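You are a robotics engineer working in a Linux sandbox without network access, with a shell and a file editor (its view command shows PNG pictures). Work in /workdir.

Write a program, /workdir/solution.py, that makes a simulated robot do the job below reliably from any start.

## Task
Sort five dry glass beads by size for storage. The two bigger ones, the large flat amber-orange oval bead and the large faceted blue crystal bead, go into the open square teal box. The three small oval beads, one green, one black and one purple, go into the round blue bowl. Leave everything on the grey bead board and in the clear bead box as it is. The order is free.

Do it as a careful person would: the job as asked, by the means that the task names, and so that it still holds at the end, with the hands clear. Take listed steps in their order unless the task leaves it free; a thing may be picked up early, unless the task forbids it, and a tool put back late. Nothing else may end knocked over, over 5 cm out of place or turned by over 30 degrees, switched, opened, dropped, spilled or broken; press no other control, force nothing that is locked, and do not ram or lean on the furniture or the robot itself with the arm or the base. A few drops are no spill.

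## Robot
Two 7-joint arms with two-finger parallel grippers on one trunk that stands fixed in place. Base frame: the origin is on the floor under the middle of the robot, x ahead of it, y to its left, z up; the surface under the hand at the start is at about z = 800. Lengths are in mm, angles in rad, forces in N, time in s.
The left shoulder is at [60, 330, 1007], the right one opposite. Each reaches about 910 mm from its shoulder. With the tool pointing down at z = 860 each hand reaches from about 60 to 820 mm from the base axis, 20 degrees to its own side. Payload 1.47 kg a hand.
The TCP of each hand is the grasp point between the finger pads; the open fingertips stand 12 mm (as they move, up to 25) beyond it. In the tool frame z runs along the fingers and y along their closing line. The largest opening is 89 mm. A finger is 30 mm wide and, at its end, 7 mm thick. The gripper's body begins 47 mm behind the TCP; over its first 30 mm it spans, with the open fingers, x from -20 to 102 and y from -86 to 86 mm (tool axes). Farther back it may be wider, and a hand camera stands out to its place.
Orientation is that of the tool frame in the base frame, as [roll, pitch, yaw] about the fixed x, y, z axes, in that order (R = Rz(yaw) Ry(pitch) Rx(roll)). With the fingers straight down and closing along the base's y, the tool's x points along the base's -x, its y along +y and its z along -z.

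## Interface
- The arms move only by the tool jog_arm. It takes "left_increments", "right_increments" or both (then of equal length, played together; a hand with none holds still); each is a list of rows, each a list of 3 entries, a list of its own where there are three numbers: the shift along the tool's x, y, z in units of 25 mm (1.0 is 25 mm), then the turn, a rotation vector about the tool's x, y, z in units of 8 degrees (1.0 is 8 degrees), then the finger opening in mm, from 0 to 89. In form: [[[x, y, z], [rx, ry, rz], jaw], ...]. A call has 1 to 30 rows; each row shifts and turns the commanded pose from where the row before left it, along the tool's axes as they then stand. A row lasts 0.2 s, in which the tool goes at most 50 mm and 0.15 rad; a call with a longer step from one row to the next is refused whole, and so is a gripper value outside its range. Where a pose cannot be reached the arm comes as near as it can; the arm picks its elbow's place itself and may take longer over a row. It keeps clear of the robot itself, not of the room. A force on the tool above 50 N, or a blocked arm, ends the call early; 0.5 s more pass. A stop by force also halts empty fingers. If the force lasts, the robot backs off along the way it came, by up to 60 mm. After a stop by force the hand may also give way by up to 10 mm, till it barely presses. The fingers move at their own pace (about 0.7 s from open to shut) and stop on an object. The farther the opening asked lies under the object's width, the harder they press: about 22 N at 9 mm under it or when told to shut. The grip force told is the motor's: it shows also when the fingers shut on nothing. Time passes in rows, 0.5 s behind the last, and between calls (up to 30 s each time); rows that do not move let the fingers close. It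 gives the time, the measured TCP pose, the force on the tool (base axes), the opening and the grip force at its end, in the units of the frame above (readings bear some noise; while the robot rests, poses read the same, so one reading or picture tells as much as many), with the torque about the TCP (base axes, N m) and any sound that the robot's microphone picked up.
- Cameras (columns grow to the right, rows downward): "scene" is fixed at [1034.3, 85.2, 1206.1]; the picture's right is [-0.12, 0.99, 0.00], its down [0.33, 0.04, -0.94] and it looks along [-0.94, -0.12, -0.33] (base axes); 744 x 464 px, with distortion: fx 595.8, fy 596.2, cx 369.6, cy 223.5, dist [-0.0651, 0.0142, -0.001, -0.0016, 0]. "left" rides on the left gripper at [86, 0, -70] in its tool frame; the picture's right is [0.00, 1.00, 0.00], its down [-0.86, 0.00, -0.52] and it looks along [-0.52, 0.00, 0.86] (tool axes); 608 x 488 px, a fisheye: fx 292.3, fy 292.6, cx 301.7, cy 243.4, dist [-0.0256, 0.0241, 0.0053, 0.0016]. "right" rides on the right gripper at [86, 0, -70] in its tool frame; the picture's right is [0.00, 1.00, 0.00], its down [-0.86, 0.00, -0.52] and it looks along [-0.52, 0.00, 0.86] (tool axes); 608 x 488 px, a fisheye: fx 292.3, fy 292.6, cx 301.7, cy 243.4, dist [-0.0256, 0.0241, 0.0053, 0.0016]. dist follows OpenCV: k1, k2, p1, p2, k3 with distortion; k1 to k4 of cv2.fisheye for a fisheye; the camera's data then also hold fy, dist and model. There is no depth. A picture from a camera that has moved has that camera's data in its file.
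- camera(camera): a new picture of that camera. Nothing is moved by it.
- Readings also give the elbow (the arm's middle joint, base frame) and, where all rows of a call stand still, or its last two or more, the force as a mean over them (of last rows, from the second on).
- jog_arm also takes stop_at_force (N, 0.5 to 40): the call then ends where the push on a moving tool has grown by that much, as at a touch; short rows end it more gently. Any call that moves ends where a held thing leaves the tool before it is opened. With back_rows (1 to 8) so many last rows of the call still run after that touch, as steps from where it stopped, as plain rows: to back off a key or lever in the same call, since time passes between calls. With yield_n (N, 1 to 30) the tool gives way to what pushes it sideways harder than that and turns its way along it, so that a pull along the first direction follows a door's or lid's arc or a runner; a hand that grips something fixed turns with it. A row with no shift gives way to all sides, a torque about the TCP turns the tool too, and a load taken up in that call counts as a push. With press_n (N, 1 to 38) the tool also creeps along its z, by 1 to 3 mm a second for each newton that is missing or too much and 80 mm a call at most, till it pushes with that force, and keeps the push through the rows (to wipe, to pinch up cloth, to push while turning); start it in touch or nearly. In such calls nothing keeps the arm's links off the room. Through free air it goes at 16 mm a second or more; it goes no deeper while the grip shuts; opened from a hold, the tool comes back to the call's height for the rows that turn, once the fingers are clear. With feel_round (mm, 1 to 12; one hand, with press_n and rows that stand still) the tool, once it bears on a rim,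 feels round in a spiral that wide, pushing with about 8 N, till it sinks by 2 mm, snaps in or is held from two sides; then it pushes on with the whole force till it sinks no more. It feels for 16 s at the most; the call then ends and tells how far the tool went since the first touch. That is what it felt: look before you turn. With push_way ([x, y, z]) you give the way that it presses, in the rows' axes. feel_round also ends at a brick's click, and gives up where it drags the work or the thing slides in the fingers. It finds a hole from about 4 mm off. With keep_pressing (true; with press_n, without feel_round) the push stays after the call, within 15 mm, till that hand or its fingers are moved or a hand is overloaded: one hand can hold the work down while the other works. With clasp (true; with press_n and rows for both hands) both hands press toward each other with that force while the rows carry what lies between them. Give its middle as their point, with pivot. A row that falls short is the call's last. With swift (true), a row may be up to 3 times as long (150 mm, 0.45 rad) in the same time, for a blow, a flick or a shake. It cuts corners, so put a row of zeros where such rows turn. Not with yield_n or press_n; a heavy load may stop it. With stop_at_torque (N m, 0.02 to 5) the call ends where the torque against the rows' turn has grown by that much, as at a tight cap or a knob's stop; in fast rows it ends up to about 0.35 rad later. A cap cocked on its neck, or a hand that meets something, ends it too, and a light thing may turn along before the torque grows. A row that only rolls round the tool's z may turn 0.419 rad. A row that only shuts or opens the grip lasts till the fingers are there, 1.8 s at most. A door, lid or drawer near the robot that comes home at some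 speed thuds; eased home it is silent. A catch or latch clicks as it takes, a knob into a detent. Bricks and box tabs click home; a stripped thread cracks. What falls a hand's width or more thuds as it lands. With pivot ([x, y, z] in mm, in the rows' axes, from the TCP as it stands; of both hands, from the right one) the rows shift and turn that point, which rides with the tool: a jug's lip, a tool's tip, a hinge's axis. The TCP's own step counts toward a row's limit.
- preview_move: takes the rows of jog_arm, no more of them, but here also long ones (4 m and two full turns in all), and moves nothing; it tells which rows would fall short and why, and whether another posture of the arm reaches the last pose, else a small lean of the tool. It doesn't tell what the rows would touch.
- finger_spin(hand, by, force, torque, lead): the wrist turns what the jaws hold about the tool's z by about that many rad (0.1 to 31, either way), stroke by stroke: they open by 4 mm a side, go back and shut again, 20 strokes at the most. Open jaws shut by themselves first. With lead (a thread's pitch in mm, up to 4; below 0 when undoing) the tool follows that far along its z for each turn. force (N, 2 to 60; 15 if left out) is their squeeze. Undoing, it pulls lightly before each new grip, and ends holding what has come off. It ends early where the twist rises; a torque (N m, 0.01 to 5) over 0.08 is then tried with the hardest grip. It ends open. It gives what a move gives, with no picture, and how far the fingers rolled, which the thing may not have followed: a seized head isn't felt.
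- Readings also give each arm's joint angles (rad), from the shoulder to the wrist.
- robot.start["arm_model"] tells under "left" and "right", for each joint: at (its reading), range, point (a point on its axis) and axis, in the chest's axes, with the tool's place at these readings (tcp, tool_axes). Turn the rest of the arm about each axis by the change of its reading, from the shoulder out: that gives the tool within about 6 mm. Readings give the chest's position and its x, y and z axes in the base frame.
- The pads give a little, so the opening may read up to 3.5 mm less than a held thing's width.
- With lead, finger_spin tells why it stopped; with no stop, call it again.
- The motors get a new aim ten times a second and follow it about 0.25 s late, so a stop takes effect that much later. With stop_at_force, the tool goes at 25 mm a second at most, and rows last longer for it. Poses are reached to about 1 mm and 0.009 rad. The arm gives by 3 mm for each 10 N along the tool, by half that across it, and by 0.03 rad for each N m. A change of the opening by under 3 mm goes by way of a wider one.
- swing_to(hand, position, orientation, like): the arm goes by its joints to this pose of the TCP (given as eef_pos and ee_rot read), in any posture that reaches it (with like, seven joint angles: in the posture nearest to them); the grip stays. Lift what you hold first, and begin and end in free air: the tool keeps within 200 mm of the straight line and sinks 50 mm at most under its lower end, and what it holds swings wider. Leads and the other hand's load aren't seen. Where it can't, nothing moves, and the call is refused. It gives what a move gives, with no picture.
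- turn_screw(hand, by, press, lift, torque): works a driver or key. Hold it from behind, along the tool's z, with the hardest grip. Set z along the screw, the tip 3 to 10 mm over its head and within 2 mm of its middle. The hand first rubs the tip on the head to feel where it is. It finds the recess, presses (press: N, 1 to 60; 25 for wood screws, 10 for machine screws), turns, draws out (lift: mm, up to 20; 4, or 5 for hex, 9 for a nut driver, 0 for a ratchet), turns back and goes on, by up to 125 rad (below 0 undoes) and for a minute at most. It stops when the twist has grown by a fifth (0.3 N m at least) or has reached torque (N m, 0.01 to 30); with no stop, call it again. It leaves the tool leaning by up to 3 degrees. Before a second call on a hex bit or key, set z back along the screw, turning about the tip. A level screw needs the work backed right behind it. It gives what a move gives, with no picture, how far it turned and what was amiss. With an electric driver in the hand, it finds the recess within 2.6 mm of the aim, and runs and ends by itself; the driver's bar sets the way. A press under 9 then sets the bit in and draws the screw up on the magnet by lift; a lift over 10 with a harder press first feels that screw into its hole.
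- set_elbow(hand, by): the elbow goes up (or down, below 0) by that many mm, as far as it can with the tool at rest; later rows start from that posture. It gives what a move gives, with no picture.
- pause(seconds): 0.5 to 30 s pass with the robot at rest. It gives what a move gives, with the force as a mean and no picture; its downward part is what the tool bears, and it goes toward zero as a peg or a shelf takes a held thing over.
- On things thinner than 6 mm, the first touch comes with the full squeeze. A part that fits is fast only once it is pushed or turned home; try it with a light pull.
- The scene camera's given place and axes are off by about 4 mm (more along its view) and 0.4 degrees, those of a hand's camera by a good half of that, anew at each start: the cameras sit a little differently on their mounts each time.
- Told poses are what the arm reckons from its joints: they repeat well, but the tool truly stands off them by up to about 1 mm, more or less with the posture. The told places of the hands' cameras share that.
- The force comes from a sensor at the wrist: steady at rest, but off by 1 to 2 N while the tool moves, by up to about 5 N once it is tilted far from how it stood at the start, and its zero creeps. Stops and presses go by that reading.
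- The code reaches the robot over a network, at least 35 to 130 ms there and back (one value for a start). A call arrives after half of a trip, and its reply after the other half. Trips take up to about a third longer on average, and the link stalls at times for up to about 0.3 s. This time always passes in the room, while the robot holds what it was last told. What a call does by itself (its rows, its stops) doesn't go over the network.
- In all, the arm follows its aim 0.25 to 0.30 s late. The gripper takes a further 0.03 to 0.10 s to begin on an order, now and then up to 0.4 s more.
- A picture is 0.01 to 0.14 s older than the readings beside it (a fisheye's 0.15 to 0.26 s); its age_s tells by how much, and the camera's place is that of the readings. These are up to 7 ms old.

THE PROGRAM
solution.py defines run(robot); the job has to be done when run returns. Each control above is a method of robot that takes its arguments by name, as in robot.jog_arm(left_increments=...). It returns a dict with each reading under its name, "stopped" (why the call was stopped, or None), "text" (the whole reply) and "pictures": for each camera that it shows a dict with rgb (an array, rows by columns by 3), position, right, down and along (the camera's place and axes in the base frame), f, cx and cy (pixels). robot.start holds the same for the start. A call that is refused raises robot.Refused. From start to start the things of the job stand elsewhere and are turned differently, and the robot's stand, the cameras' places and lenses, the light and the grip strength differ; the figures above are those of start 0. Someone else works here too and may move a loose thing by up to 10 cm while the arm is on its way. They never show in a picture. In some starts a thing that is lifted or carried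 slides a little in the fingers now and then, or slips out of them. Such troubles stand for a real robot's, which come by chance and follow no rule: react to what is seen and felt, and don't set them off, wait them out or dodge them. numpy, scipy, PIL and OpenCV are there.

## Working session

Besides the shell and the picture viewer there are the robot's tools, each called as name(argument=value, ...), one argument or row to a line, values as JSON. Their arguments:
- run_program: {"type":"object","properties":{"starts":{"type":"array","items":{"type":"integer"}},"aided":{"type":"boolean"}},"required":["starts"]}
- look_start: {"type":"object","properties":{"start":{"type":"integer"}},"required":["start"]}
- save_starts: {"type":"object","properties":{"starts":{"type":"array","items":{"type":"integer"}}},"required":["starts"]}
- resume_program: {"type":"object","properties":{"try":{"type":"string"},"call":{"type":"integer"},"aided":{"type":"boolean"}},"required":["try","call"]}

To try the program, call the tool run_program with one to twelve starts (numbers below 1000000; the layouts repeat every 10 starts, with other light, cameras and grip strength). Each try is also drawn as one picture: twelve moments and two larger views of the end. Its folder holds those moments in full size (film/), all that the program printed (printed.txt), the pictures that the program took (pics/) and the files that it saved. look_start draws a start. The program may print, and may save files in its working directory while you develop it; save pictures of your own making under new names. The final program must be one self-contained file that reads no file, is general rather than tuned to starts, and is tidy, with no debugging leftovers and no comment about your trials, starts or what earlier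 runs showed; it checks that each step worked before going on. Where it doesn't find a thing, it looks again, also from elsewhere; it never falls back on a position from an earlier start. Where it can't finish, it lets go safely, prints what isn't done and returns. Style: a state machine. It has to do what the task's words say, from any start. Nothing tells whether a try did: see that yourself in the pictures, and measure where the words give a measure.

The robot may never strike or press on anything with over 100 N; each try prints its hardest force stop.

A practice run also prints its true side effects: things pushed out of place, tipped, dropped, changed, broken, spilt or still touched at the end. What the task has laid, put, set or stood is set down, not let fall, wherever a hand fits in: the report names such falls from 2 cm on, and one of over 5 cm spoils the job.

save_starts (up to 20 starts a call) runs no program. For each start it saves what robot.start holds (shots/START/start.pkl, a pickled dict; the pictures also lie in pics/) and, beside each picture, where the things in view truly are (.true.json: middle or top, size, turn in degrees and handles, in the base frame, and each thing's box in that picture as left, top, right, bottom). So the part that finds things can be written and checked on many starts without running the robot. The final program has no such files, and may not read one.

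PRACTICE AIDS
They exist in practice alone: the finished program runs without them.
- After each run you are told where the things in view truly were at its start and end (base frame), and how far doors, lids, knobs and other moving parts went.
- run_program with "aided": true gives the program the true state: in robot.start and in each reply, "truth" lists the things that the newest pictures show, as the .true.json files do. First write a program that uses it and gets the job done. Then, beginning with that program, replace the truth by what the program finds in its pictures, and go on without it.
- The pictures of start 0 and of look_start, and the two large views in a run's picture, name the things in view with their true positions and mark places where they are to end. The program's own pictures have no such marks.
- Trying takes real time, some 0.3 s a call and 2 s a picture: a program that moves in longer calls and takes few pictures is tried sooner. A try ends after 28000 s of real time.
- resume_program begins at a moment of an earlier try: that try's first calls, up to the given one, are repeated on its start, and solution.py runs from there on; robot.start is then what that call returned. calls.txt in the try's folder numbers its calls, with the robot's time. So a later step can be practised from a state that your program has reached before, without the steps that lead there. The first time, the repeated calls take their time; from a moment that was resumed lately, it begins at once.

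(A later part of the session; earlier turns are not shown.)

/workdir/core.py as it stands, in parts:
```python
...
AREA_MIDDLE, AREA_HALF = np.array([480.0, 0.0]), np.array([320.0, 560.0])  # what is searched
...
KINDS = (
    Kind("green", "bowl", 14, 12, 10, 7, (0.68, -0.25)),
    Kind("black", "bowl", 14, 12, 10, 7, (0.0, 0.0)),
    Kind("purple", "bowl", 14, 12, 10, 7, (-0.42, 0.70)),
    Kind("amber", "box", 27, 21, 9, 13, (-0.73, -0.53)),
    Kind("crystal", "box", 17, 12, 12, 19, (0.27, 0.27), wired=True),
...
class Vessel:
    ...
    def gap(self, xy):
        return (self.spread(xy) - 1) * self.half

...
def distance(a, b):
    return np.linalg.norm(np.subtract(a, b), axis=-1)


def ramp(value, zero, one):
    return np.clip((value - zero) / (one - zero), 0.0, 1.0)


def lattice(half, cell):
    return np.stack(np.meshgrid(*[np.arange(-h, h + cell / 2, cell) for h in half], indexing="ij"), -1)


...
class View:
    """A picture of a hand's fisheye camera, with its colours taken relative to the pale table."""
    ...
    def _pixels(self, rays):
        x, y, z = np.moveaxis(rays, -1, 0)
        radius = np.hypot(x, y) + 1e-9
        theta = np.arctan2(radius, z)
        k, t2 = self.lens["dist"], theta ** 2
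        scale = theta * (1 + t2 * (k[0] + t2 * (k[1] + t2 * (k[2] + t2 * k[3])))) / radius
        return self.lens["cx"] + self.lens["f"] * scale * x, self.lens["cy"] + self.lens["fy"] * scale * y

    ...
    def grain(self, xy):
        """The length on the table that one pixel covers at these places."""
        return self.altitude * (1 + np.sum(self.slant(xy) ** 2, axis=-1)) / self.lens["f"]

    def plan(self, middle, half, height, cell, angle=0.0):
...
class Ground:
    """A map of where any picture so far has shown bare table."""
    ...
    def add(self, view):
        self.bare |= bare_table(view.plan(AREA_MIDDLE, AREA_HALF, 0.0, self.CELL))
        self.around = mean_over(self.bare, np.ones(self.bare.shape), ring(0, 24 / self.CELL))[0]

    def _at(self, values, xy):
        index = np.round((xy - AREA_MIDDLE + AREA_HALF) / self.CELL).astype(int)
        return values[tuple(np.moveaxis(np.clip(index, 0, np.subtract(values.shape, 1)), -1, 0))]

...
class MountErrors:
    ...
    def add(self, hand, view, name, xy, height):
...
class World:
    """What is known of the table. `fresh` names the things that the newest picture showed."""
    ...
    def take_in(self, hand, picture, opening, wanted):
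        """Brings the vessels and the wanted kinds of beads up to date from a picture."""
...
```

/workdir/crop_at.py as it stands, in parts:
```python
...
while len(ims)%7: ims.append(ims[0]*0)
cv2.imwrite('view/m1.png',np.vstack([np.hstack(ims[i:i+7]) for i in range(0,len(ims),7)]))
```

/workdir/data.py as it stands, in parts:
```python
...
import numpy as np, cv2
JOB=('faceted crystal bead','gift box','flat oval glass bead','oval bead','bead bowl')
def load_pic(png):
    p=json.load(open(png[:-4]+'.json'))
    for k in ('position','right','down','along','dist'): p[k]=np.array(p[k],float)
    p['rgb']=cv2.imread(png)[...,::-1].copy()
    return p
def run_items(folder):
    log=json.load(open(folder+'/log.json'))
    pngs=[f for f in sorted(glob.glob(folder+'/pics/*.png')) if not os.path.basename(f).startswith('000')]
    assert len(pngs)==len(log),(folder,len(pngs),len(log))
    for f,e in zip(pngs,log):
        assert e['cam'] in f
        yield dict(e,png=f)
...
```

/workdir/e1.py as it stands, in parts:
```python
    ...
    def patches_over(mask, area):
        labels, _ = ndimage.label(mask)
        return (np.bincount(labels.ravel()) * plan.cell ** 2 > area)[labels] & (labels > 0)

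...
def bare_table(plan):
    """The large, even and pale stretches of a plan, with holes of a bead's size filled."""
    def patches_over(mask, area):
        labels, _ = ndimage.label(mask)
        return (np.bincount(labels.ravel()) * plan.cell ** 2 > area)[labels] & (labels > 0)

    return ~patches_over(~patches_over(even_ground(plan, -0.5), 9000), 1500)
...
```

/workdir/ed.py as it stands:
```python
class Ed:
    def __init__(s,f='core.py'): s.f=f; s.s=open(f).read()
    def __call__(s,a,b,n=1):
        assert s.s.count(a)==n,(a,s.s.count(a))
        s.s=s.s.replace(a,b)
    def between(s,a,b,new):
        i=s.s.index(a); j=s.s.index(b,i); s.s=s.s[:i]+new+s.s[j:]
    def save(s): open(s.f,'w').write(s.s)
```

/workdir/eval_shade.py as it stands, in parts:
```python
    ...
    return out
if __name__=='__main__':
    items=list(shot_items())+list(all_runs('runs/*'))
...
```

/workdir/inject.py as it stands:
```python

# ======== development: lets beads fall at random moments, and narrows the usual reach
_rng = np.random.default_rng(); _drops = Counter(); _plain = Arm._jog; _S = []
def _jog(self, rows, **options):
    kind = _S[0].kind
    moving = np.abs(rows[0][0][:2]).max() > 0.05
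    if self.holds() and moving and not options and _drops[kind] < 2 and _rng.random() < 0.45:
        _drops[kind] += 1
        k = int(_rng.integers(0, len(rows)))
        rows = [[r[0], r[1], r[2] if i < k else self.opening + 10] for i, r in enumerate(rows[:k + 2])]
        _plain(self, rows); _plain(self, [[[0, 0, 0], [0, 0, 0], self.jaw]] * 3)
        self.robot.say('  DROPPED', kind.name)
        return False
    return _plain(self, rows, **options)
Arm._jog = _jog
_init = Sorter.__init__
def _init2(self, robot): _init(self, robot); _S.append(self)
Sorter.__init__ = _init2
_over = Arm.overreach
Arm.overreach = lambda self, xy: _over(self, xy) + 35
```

```bash
cd /workdir && sed -i 's/^e\.rep(/e(/' e1.py && python e1.py; cat > eval_all.py <<'E'
# replays every run and lists every vessel fit and bead candidate that is off
import sys,glob,pickle
from multiprocessing import Pool
from data import *; import core; from core import *
cv2.setNumThreads(1)
NAME={'green':'oval bead','black':'oval bead','purple':'oval bead','amber':'flat oval glass bead','crystal':'faceted crystal bead','bowl':'bead bowl','box':'gift box'}
def job(f):
    W=World(); out=[]; cur={}
    bot=beads_on_table; note=World._note_vessel
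    def b2(*a):
        r=bot(*a); cur['beads']=r; return r
    core.beads_on_table=b2
    def n2(hand,view,v): cur[v.name]=v; note(W,hand,view,v)
    W._note_vessel=n2
    known={}
    for it in run_items(f):
        W.take_in(it['cam'],load_pic(it['png']),it['jaw'],KINDS)
        for t in it['truth']: known.setdefault(t['name'],[]).append(t['centre'][:2])
        def err(n,xy,allk=False):
            return min([distance(xy,c) for c in (known.get(NAME[n],[]) if allk else [t['centre'][:2] for t in it['truth'] if t['name']==NAME[n]])]+[999])
        for n in('bowl','box'): out.append(('v',n,it['png'],cur[n].score,err(n,cur[n].xy,True),n in W.fresh,cur[n].xy))
        for b in cur['beads']: out.append(('b',b.kind.name,it['png'],b.score,err(b.kind.name,b.xy,True),it['tag'],b.xy))
    core.beads_on_table=bot
    return out
if __name__=='__main__':
    fs=[f for p in sys.argv[1:] for f in sorted(glob.glob(p)) if os.path.exists(f+'/log.json')]
    with Pool(2) as P: R=sum(P.map(job,fs,1),[])
    pickle.dump(R,open('evalall.pkl','wb'))
    for n in('bowl','box'):
        g=[r for r in R if r[1]==n]
        print(n,'good',sum(r[4]<12 and r[3]>.5 for r in g),np.percentile([r[3] for r in g if r[4]<12 and r[3]>.3],[5,25,50,75]).round(2),'bad',[(r[2][5:].replace('/pics',''),round(r[3],2),round(r[4]),r[5]) for r in sorted(g,key=lambda r:-r[3]) if r[4]>=12][:8])
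    B=[r for r in R if r[0]=='b']; print('beads good',sum(r[4]<14 for r in B))
    for r in sorted(B,key=lambda r:-r[3]):
        if r[4]>=14: print('  false',r[1],r[2][5:],round(r[3],2),round(r[4]),r[5],r[6].round())
E
time python eval_all.py 'runs/011*' 'runs/007*' 'runs/005*'
```

```text
bowl good 405 [0.55 0.99 1.11 1.16] bad [('011_start25/076_right.png', 0.43, 34, False), ('007_start14/073_right.png', 0.42, 13, False), ('011_start23/196_left.png', 0.32, 17, False), ('007_start16/008_right.png', 0.31, 13, False), ('005_start16/009_right.png', 0.3, 17, False), ('011_start20/009_left.png', 0.26, 567, False), ('011_start23/048_left.png', 0.25, 17, False), ('011_start23/063_left.png', 0.22, 18, False)]
box good 347 [0.61 1.   1.28 1.48] bad [('011_start22/100_right.png', 0.67, 171, False), ('005_start17/089_right.png', 0.61, 42, False), ('005_start17/078_right.png', 0.59, 41, False), ('011_start22/182_left.png', 0.57, 104, False), ('005_start16/210_left.png', 0.46, 686, False), ('011_start22/007_left.png', 0.41, 27, False), ('005_start9/038_right.png', 0.21, 95, False), ('007_start12/008_right.png', 0.15, 28, False)]
beads good 667
  false black 007_start11/pics/004_left.png 1.0 402 survey [313. 271.]
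  false black 007_start11/pics/011_right.png 0.97 253 aim [686. -19.]
  false black 007_start14/pics/070_right.png 0.92 46 check [602. -15.]
  false black 011_start23/pics/141_left.png 0.92 68 check [603. 101.]
  false black 007_start14/pics/159_left.png 0.9 53 verify [602. -47.]
  false black 011_start20/pics/147_left.png 0.9 271 aim [219. 332.]
  false black 007_start14/pics/070_right.png 0.9 49 check [601. -40.]
  false black 011_start23/pics/141_left.png 0.88 61 check [603.  68.]
  false black 007_start18/pics/081_right.png 0.85 260 line_up [244. 326.]
  false black 011_start23/pics/141_left.png 0.76 62 check [603.  37.]
  false amber 005_start16/pics/203_left.png 0.73 347 search [657.  16.]
  false black 011_start23/pics/141_left.png 0.71 62 check [603.  80.]
  false black 007_start14/pics/070_right.png 0.71 57 check [602. -55.]
  false amber 011_start23/pics/225_left.png 0.7 299 verify [706.  70.]
  false black 011_start25/pics/255_right.png 0.69 82 check [650. -10.]
  false black 011_start25/pics/065_right.png 0.67 146 search [651.  19.]
  false black 011_start25/pics/255_right.png 0.65 66 check [651. -50.]
  false crystal 005_start17/pics/121_left.png 0.64 262 aim [713. 456.]
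  false black 007_start18/pics/065_right.png 0.63 283 check [233. 343.]
  false black 007_start15/pics/113_left.png 0.62 304 line_up [624. 272.]
  false black 007_start14/pics/089_right.png 0.59 51 line_up [602. -43.]
  false amber 011_start22/pics/028_right.png 0.58 405 line_up [ 647. -108.]
  false black 011_start26/pics/161_left.png 0.54 307 aim [195. 308.]
  false black 011_start25/pics/255_right.png 0.52 72 check [650. -29.]
  false amber 011_start23/pics/129_left.png 0.51 354 search [704.  74.]
  false black 007_start15/pics/108_left.png 0.51 51 line_up [651. -51.]
  false amber 011_start22/pics/146_right.png 0.49 402 line_up [ 645. -106.]
  false black 007_start15/pics/153_left.png 0.49 175 verify [684. 114.]
  false amber 011_start23/pics/165_left.png 0.48 356 search [705.  72.]
  false black 007_start15/pics/108_left.png 0.45 79 line_up [651.  14.]
  false amber 011_start23/pics/138_left.png 0.44 355 check [707.  76.]
real	6m54.927s
user	13m26.477s
sys	0m8.724s
```

```bash
cd /workdir && cat > crop_false.py <<'E'
import sys,pickle
from data import *; from core import *
R=pickle.load(open('evalall.pkl','rb'))
sel=[r for r in sorted(R,key=lambda r:-r[3]) if r[0]=='b' and r[4]>=14]
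ims=[]
for r in sel[:32]:
    p=load_pic(r[2]); v=View(p,89,np.zeros(6))
    u,w=v._pixels(np.append(r[6]-v.position[:2],5-v.altitude)@v.axes.T)
    im=cv2.getRectSubPix(p['rgb'][...,::-1].copy(),(112,112),(float(u),float(w))); im=cv2.resize(im,None,fx=2,fy=2,interpolation=cv2.INTER_CUBIC)
    cv2.circle(im,(112,112),22,(0,0,255),1)
    cv2.putText(im,r[2][5:].replace('/pics',''),(2,12),0,0.42,(0,0,255),1); cv2.putText(im,'%s %.2f g%.2f'%(r[1],r[3],v.grain(r[6])),(2,215),0,0.5,(0,0,255),1); ims.append(im)
while len(ims)%8: ims.append(ims[0]*0)
cv2.imwrite('view/m1.png',np.vstack([np.hstack(ims[i:i+8]) for i in range(0,len(ims),8)]))
E
python crop_false.py
```

```text
(no output)
```

View /workdir/view/m1.png

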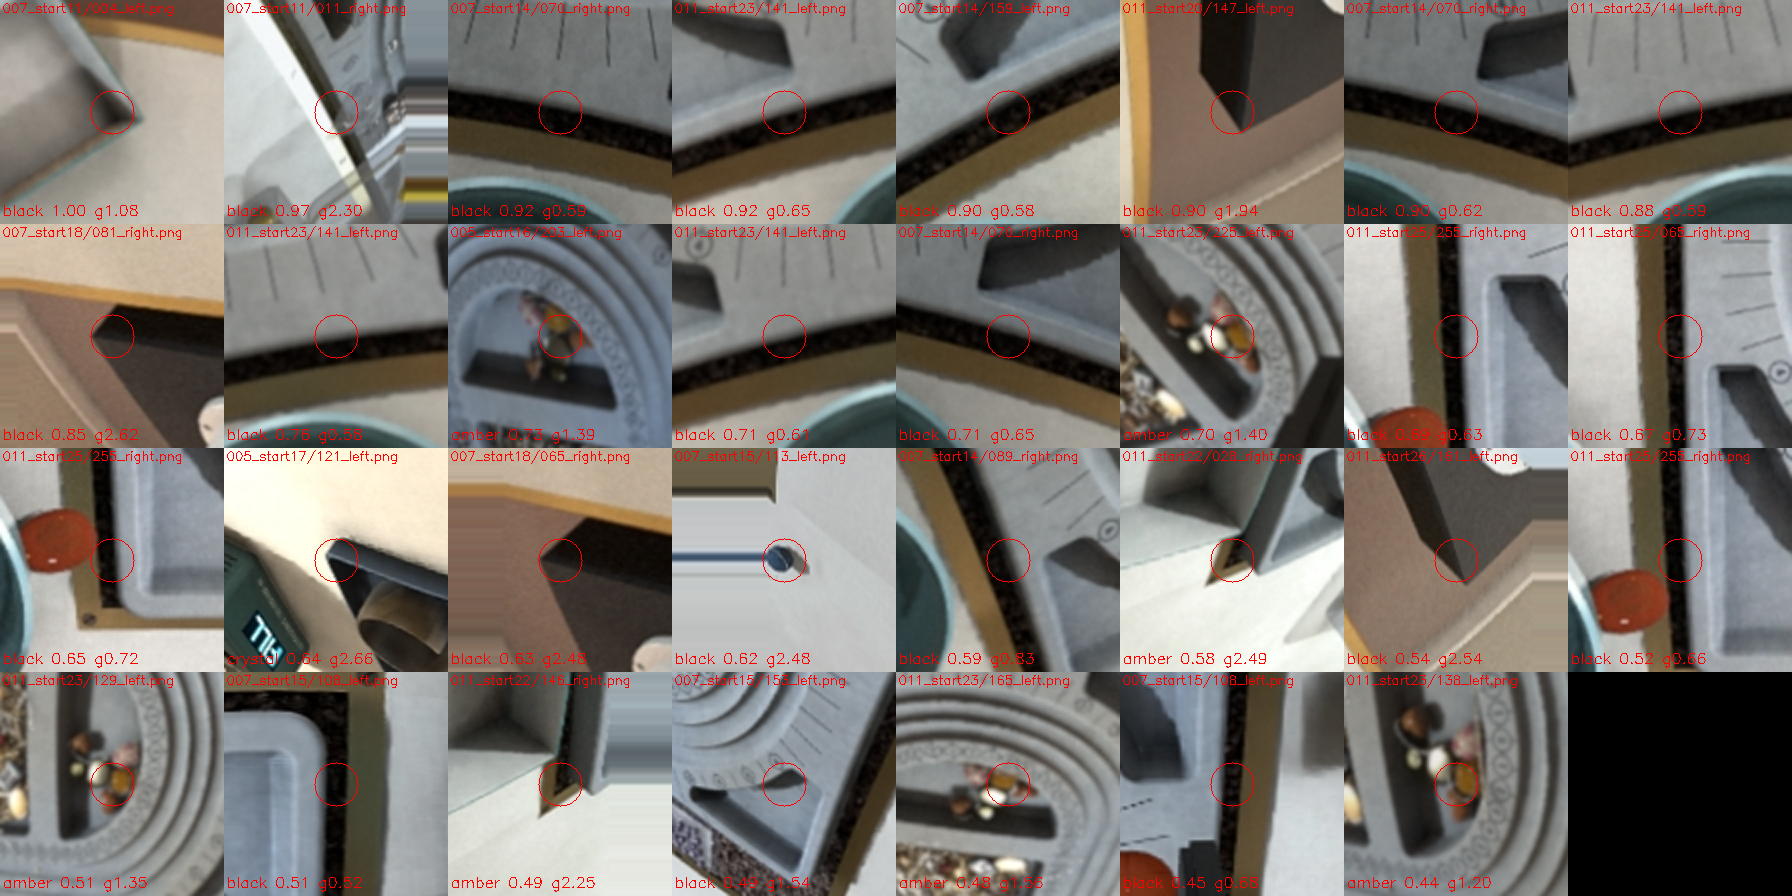

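```bash
cd /workdir && cat > eval_black.py <<'E'
import sys,pickle
from data import *; from core import *
R=pickle.load(open('evalall.pkl','rb'))
rows=[]
for r in R:
    if r[0]=='b' and r[1]=='black':
        v=View(load_pic(r[2]),89,np.zeros(6)); pl=v.plan(r[6],21,5.,.5); d=distance(pl.xy,r[6])
        light=np.median(pl.light[d<4.5])
        ar=np.abs(d-12)<2; ar2=np.abs(d-15)<2
        rows.append((r[4]<14,*(np.percentile(pl.light[ar],(5,10,20))-light),*(np.percentile(pl.light[ar2],(3,5,10))-light),light,v.grain(r[6])))
A=np.array(rows,float); T=A[A[:,0]>0]; F=A[A[:,0]==0]
np.set_printoptions(linewidth=200,suppress=True)
print(len(T)); print(np.percentile(T[:,1:],[0,2,5,10,50],axis=0).round(2)); print(F[:,1:].round(2))
E
python eval_black.py
```

```text
138
[[-0.21 -0.03  0.57  0.01  0.24  0.55 -1.85  0.54]
 [ 0.1   0.27  0.74  0.48  0.6   0.76 -1.68  0.59]
 [ 0.29  0.54  0.87  0.64  0.7   0.81 -1.61  0.62]
 [ 0.56  0.72  0.97  0.74  0.82  0.93 -1.57  0.66]
 [ 0.9   0.97  1.26  1.03  1.13  1.27 -1.47  0.88]]
[[-0.38 -0.22  0.25 -0.39 -0.36 -0.16 -1.9   1.94]
 [-2.   -1.73 -0.95 -1.99 -1.9  -1.6  -0.56  0.61]
 [-2.15 -1.95 -0.93 -2.3  -2.15 -1.74 -0.57  0.58]
 [-1.92 -1.56 -0.71 -2.29 -2.11 -1.76 -0.71  0.65]
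 [-1.61 -1.33 -0.64 -1.73 -1.54 -1.31 -0.83  0.59]
 [-0.85 -0.22  0.71 -0.94 -0.47 -0.02 -1.78  0.73]
 [-0.3   0.02  0.92 -0.71 -0.39  0.3  -1.99  0.72]
 [-0.32 -0.01  1.34 -0.55 -0.24  0.6  -2.34  0.66]
 [-0.41 -0.03  1.44 -0.57 -0.33  0.49 -2.4   0.63]
 [-0.22 -0.04  0.39 -0.29 -0.25  0.06 -1.39  2.54]
 [ 0.38  0.57  0.75  0.38  0.49  0.75 -1.51  1.08]
 [-0.08  0.43  0.58 -0.12  0.02  0.51 -1.16  2.3 ]
 [-0.63 -0.33  0.58 -0.68 -0.54 -0.21 -2.13  0.59]
 [-0.33 -0.06  0.62 -0.45 -0.24  0.05 -2.21  0.65]
 [-0.58 -0.32  0.54 -0.74 -0.58 -0.25 -2.11  0.62]
 [-1.33 -1.17 -0.35 -1.28 -1.15 -0.92 -1.3   0.83]
 [-0.3  -0.01  0.58 -0.46 -0.28  0.07 -2.22  0.58]
 [-0.74 -0.28  1.19 -0.75 -0.57  0.07 -2.18  0.52]
 [-0.65  0.03  0.94 -0.51 -0.32  0.29 -1.88  0.68]
 [ 0.12  0.18  0.34  0.24  0.28  0.4  -1.04  2.48]
 [ 0.11  0.35  0.84  0.49  0.65  0.89 -1.13  1.54]
 [-0.5  -0.47  0.09 -0.54 -0.5  -0.4  -1.84  2.48]
 [-0.56 -0.44  0.03 -0.63 -0.58 -0.47 -1.73  2.62]]
```

```bash
cd /workdir && cat > e2.py <<'E'
from ed import Ed
e=Ed()
e('np.percentile(plan.light[around], (20, 50))','np.percentile(plan.light[around], (10, 50))')
e('ramp(least, 0.25, 0.65)','ramp(least, 0.05, 0.4)')
e('''    where = (bare > 0.55) | (even > 0.6) & (shown > 0.3)
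    for vessel in vessels:
        where |= vessel.gap(plan.xy) < np.where(bare > 0.02, 40, 15)
''','''    shaded = (even > 0.6) & (shown > 0.3) & ground.is_enclosed(plan.xy)
    where = bare > 0.55
    for vessel in vessels:
        where |= vessel.gap(plan.xy) < np.select([shaded, bare > 0.02], [110, 40], 12)
''')
e('''    def share_around(self, xy):''','''    def is_enclosed(self, xy):
        """Whether these places lie on bare table or in a gap in it that is too narrow for the board."""
        far_from_bare = ndimage.distance_transform_edt(~self.bare) * self.CELL > 75
        return self._at(ndimage.distance_transform_edt(~far_from_bare) * self.CELL > 75, xy)

    def share_around(self, xy):''')
e.save()
E
python e2.py; (time python eval_all.py 'runs/011*' 'runs/007*' 'runs/005*') 2>&1; python - <<'E'
import pickle
R=pickle.load(open('/workdir/evalall.pkl','rb'))
print([(r[2][-13:],round(r[3],2)) for r in R if r[0]=='b' and r[1]=='green' and '011_start25' in r[2]])
E
```

```text
bowl good 405 [0.55 0.99 1.11 1.16] bad [('011_start25/076_right.png', 0.43, 33, False), ('007_start14/073_right.png', 0.42, 12, False), ('011_start23/196_left.png', 0.32, 18, False), ('007_start16/008_right.png', 0.31, 13, False), ('005_start16/009_right.png', 0.3, 17, False), ('011_start20/009_left.png', 0.26, 567, False), ('011_start23/063_left.png', 0.26, 23, False), ('011_start23/048_left.png', 0.21, 17, False)]
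box good 347 [0.61 1.   1.28 1.48] bad [('011_start22/100_right.png', 0.67, 171, False), ('005_start17/089_right.png', 0.61, 42, False), ('005_start17/078_right.png', 0.59, 41, False), ('011_start22/182_left.png', 0.57, 104, False), ('005_start16/210_left.png', 0.46, 686, False), ('011_start22/007_left.png', 0.41, 27, False), ('005_start9/038_right.png', 0.21, 95, False), ('007_start12/008_right.png', 0.15, 28, False)]
beads good 669
  false black 007_start15/pics/158_left.png 0.85 64 verify [662. -66.]
  false black 007_start13/pics/097_right.png 0.83 74 line_up [450.  31.]
  false black 011_start25/pics/182_right.png 0.78 75 aim [661. -63.]
  false amber 005_start16/pics/203_left.png 0.73 347 search [657.  16.]
  false amber 011_start23/pics/225_left.png 0.69 299 verify [706.  70.]
  false black 011_start23/pics/010_left.png 0.66 138 survey [452.  30.]
  false black 011_start25/pics/255_right.png 0.61 66 check [651. -49.]
  false amber 011_start22/pics/028_right.png 0.58 405 line_up [ 647. -108.]
  false black 011_start23/pics/063_left.png 0.58 216 aim [712. -72.]
  false black 007_start15/pics/113_left.png 0.57 304 line_up [624. 272.]
  false black 007_start13/pics/095_right.png 0.53 74 line_up [451.  32.]
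  false black 011_start23/pics/141_left.png 0.53 61 check [603.  67.]
  false black 011_start25/pics/255_right.png 0.51 72 check [650. -30.]
  false black 011_start23/pics/063_left.png 0.5 243 aim [740. -72.]
  false amber 011_start22/pics/146_right.png 0.49 402 line_up [ 645. -106.]
  false black 011_start26/pics/135_right.png 0.49 218 line_up [643. 121.]
  false amber 011_start23/pics/138_left.png 0.47 355 check [707.  76.]
  false amber 011_start23/pics/165_left.png 0.47 356 search [705.  72.]
  false black 011_start23/pics/211_left.png 0.44 129 line_up [621. -68.]
  false black 011_start25/pics/255_right.png 0.43 84 check [650.  -8.]
  false black 011_start23/pics/006_right.png 0.43 359 survey [572. 240.]
  false black 011_start26/pics/228_left.png 0.43 238 search [663. 122.]
  false black 011_start23/pics/090_right.png 0.41 54 aim [456.  11.]

real	6m55.408s
user	13m26.873s
sys	0m8.217s
[('003_right.png', 1.0), ('006_right.png', 1.0), ('/007_left.png', 0.95), ('/010_left.png', 1.0), ('014_right.png', 1.0), ('016_right.png', 1.0), ('029_right.png', 1.0), ('034_right.png', 1.0), ('036_right.png', 1.0), ('039_right.png', 1.0), ('/043_left.png', 0.57), ('047_right.png', 0.84), ('076_right.png', 0.58), ('083_right.png', 0.96), ('085_right.png', 1.0), ('090_right.png', 1.0), ('/099_left.png', 0.97), ('/101_left.png', 0.44), ('117_right.png', 1.0), ('119_right.png', 1.0), ('134_right.png', 1.0), ('141_right.png', 1.0), ('155_right.png', 1.0), ('171_right.png', 1.0), ('177_right.png', 1.0), ('184_right.png', 1.0), ('191_right.png', 1.0), ('197_right.png', 1.0), ('204_right.png', 1.0), ('361_right.png', 0.85)]
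```

```bash
cd /workdir && cat > showground.py <<'E'
import sys,glob
from multiprocessing import Pool
from data import *; from core import *
cv2.setNumThreads(1)
def job(f):
    G=Ground(); n=np.zeros(G.bare.shape)
    for it in run_items(f):
        v=View(load_pic(it['png']),it['jaw'],np.zeros(6)); G.add(v); n+=bare_table(v.plan(AREA_MIDDLE, AREA_HALF, 0.0, 2.0))
    xy=lattice(AREA_HALF,2.0)+AREA_MIDDLE
    im=np.zeros(G.bare.shape+(3,),np.uint8); im[G.is_enclosed(xy)]=(0,0,160); im[G.bare]=255; im[n==1]=(255,160,0); im[n==2]=(255,220,160)
    im=im[::-1,::-1].copy(); cv2.putText(im,f,(5,15),0,0.5,(0,255,0),1); return im
if __name__=='__main__':
    fs=[f for p in sys.argv[1:] for f in sorted(glob.glob(p))]
    with Pool(2) as P: ims=P.map(job,fs)
    while len(ims)%3: ims.append(ims[0]*0)
    cv2.imwrite('view/m1.png',np.vstack([np.hstack(ims[i:i+3]) for i in range(0,len(ims),3)]))
E
time python showground.py runs/005_start16 'runs/011*' runs/007_start1[345]
```

```text
real	0m27.714s
user	0m45.993s
sys	0m3.415s
```

View /workdir/view/m1.png

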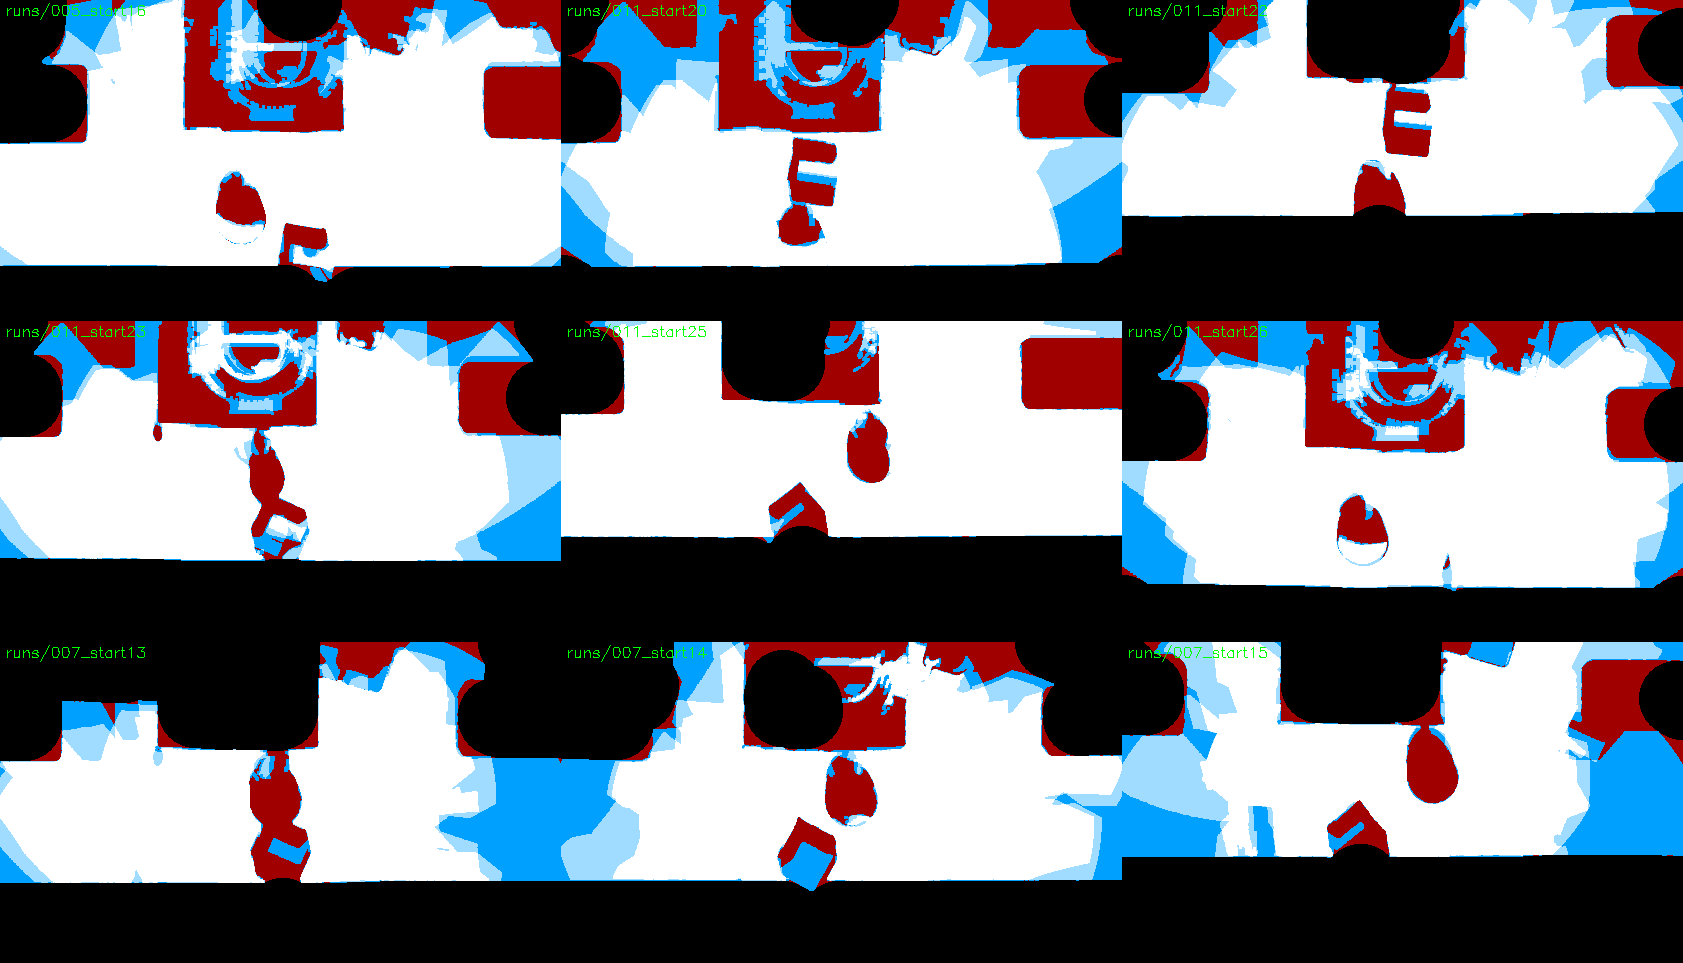

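```bash
cd /workdir && cat > e3.py <<'E'
from ed import Ed
e=Ed()
e('''    """The large, even and pale stretches of a plan, with holes of a bead's size filled."""''','''    """The wide, even and pale stretches of a plan, with holes of a bead's size filled."""''')
e('''    return ~patches_over(~patches_over(even_ground(plan, -0.5), 9000), 1500)
''','''    even = patches_over(even_ground(plan, -0.5), 9000)
    return ~patches_over(~even, 1500) & within(50, ~within(26, ~even, plan.cell), plan.cell)
''')
e('''def peak(values):''','''def within(reach, mask, cell):
    """The cells that lie within this reach of a mask."""
    return cv2.distanceTransform((~mask).astype(np.uint8), cv2.DIST_L2, 5) * cell <= reach


def peak(values):''')
e('''        far_from_bare = ndimage.distance_transform_edt(~self.bare) * self.CELL > 75
        return self._at(ndimage.distance_transform_edt(~far_from_bare) * self.CELL > 75, xy)
''','''        return self._at(~within(75, ~within(75, self.bare, self.CELL), self.CELL), xy)
''')
e.save()
E
python e3.py; time python showground.py runs/005_start16 'runs/011*' runs/007_start1[345]
```

```text
real	0m31.045s
user	0m52.835s
sys	0m3.805s
```

View /workdir/view/m1.png

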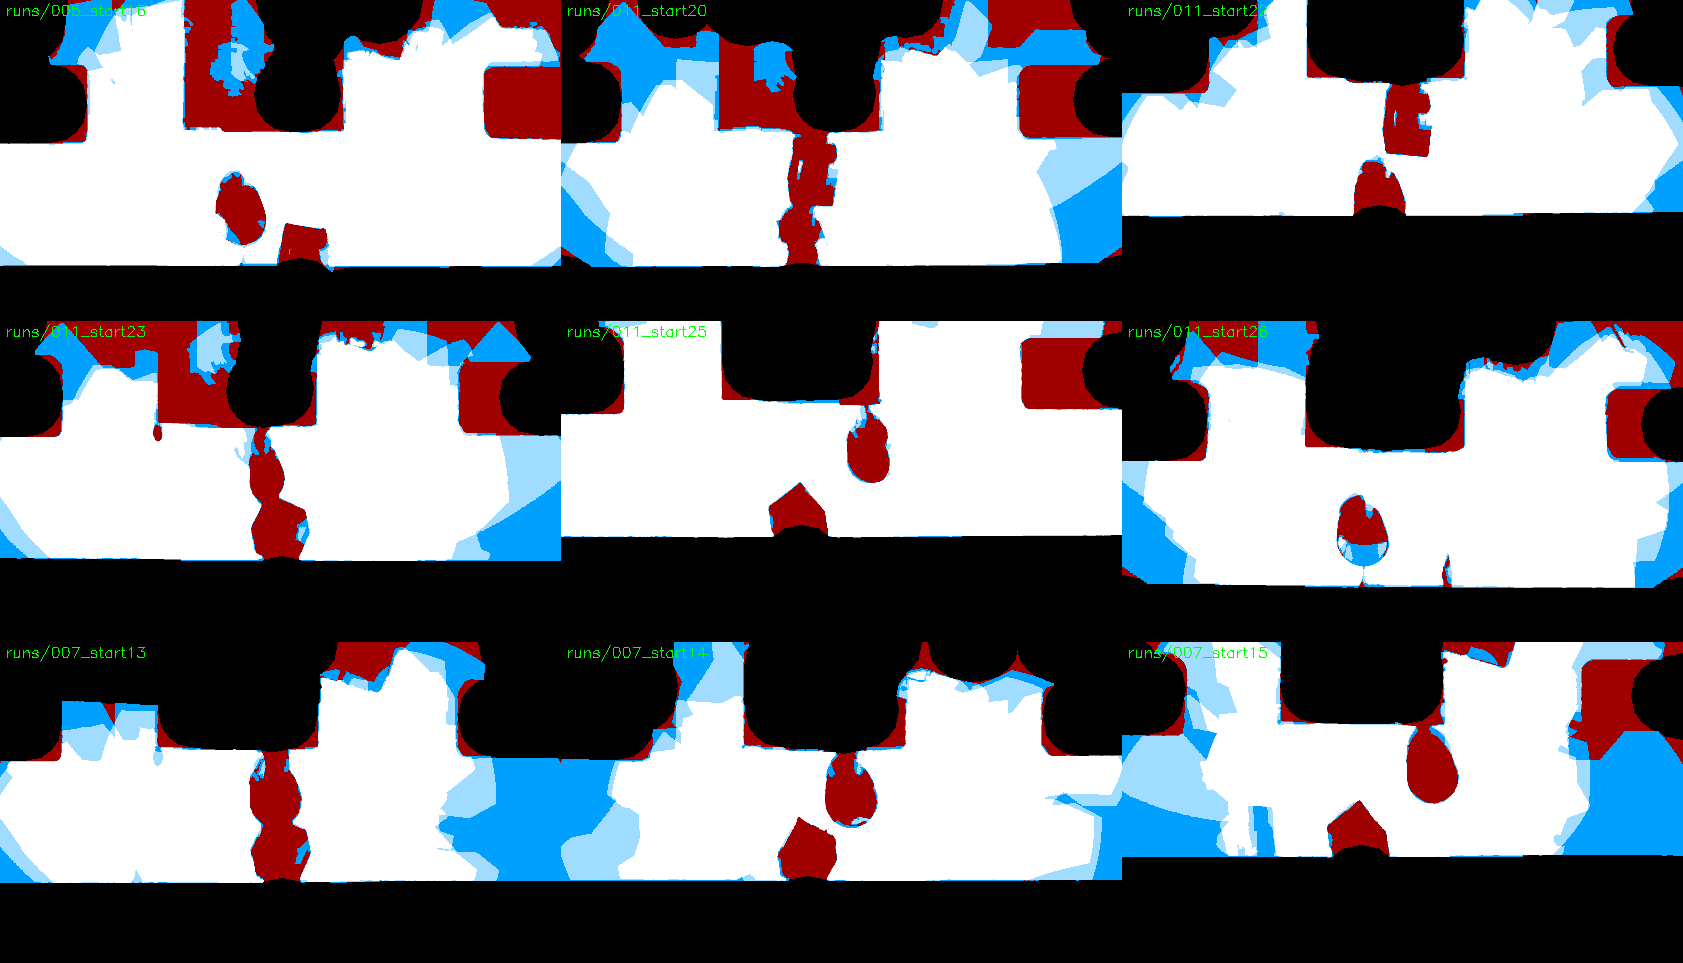

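```bash
cd /workdir && cat > dbg2.py <<'E'
from data import *; from core import *
for f,P in (('runs/005_start16',(670,90)),('runs/011_start20',(690,135)),('runs/011_start23',(750,135))):
    P=np.array(P,float); seen=0
    for it in run_items(f):
        v=View(load_pic(it['png']),it['jaw'],np.zeros(6)); pl=v.plan(AREA_MIDDLE, AREA_HALF, 0.0, 2.0); b=bare_table(pl); m=distance(pl.xy,P)<20
        seen+=pl.valid[m].mean()>.5
        if b[m].mean()>.2: print(it['png'],it['tag'],v.grain(P).round(2),np.median(pl.light[m]).round(2),np.median(pl.a[m]).round(2),np.median(pl.b[m]).round(2))
    print(seen)
E
python dbg2.py
```

```text
runs/005_start16/pics/189_right.png search 2.22 -0.05 0.03 0.03
runs/005_start16/pics/210_left.png search 2.21 -0.15 0.05 0.05
15
runs/011_start20/pics/006_right.png survey 2.49 -0.2 0.06 0.06
3
runs/011_start23/pics/010_left.png survey 1.89 -0.07 0.04 0.04
runs/011_start23/pics/136_left.png search 2.87 -0.14 0.05 0.05
9
```

```bash
cd /workdir && cat > e4.py <<'E'
from ed import Ed
e=Ed()
e('''def bare_table(plan):
    """The wide, even and pale stretches of a plan, with holes of a bead's size filled."""''','''def bare_table(plan, grain):
    """The wide, even and pale stretches of a plan, with holes of a bead's size filled.

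    From afar the board looks even too, so a stretch has to be the wider the coarser the grain.
    """''')
e('''    return ~patches_over(~even, 1500) & within(50, ~within(26, ~even, plan.cell), plan.cell)
''','''    width = np.clip(22 * grain, 26, 50)
    return ~patches_over(~even, 1500) & within(width + 24, ~within(width, ~even, plan.cell), plan.cell)
''')
e('''        self.bare |= bare_table(view.plan(AREA_MIDDLE, AREA_HALF, 0.0, self.CELL))
''','''        plan = view.plan(AREA_MIDDLE, AREA_HALF, 0.0, self.CELL)
        self.bare |= bare_table(plan, view.grain(plan.xy))
''')
e.save()
E
python e4.py; sed -i 's/n+=bare_table(v.plan(AREA_MIDDLE, AREA_HALF, 0.0, 2.0))/pl=v.plan(AREA_MIDDLE, AREA_HALF, 0.0, 2.0); n+=bare_table(pl,v.grain(pl.xy))/' showground.py; time python showground.py runs/005_start16 'runs/011*' runs/007_start1[1268] runs/005_start9 runs/005_start17
```

```text
real	0m36.570s
user	1m3.712s
sys	0m1.507s
```

View /workdir/view/m1.png

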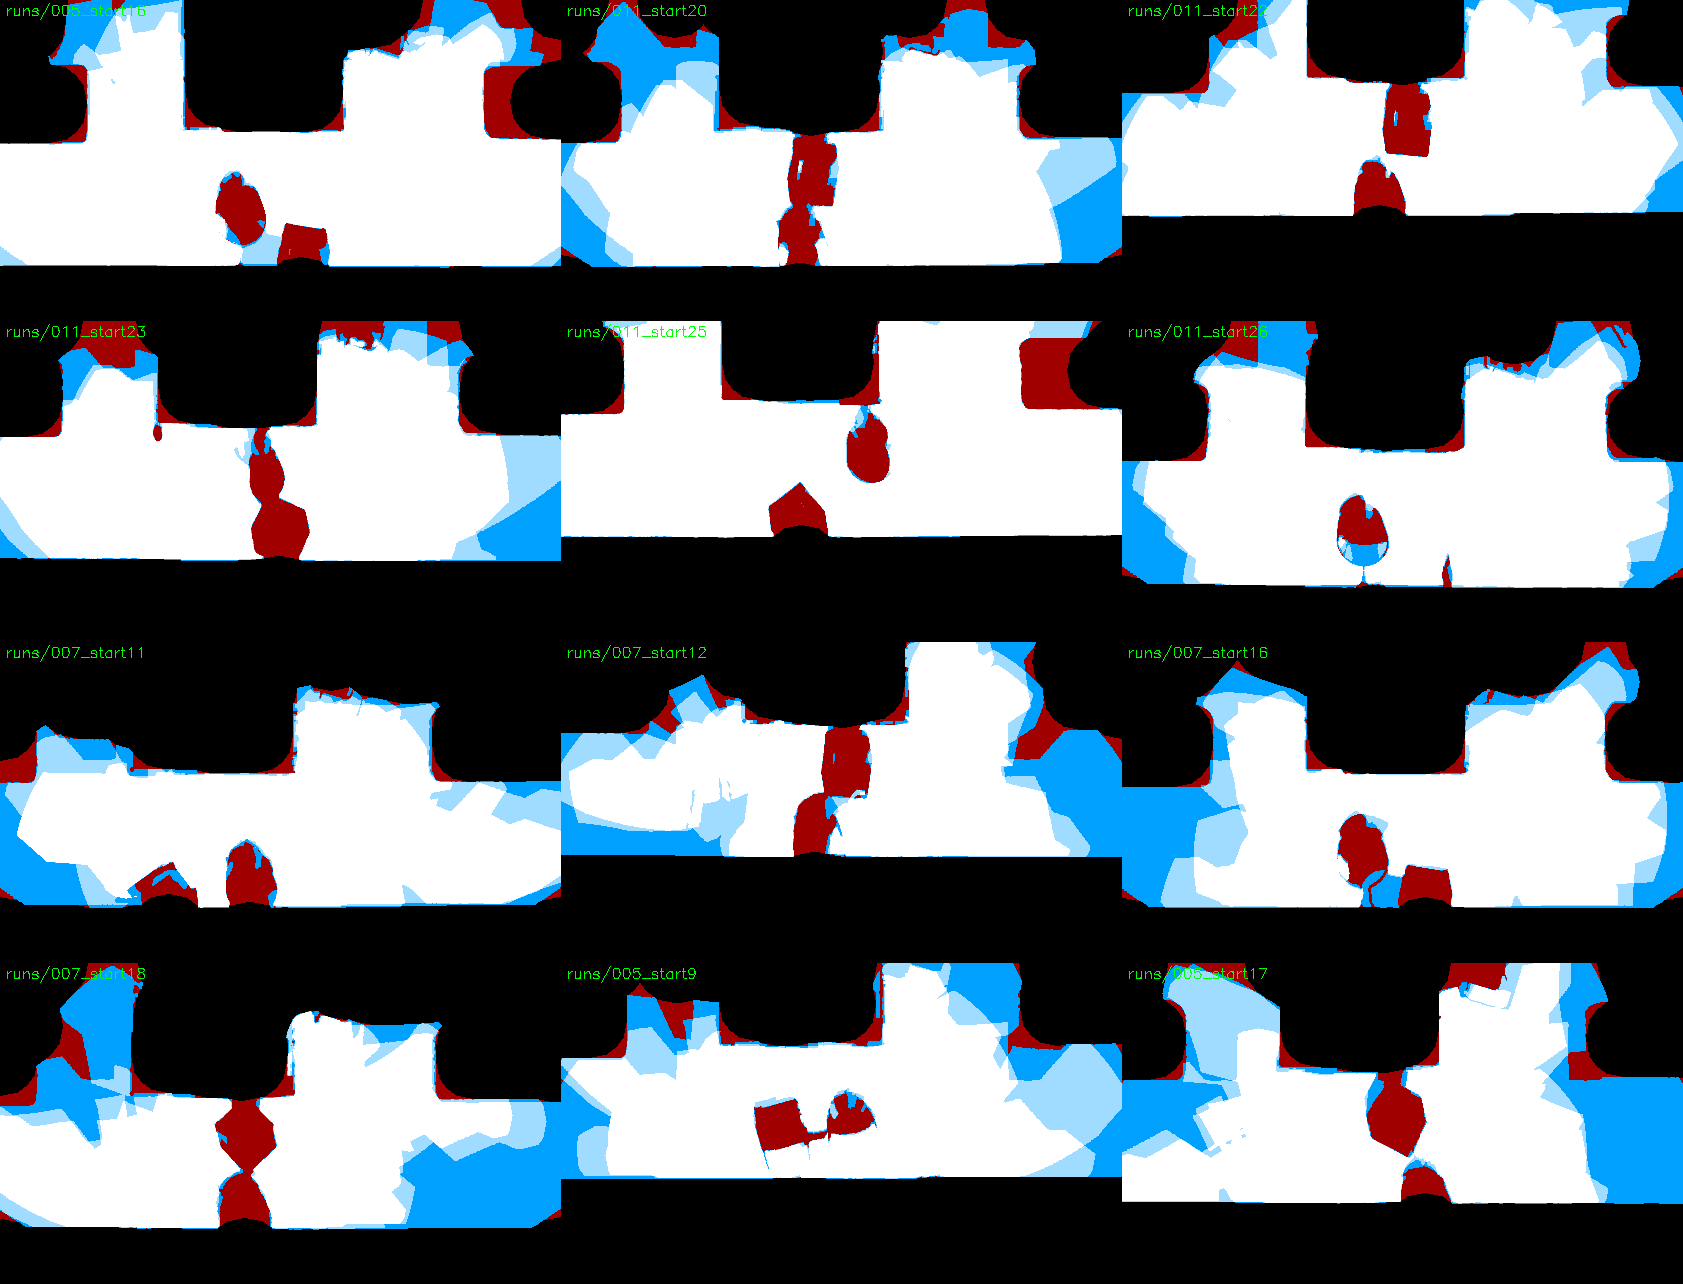

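```bash
cd /workdir && cat core.py devtail.py inject.py > solution.py && python -c "import solution" && (nohup python eval_all.py 'runs/011*' 'runs/007*' 'runs/005*' > evalall.txt 2>&1 &)
```

```text
(no output)
```

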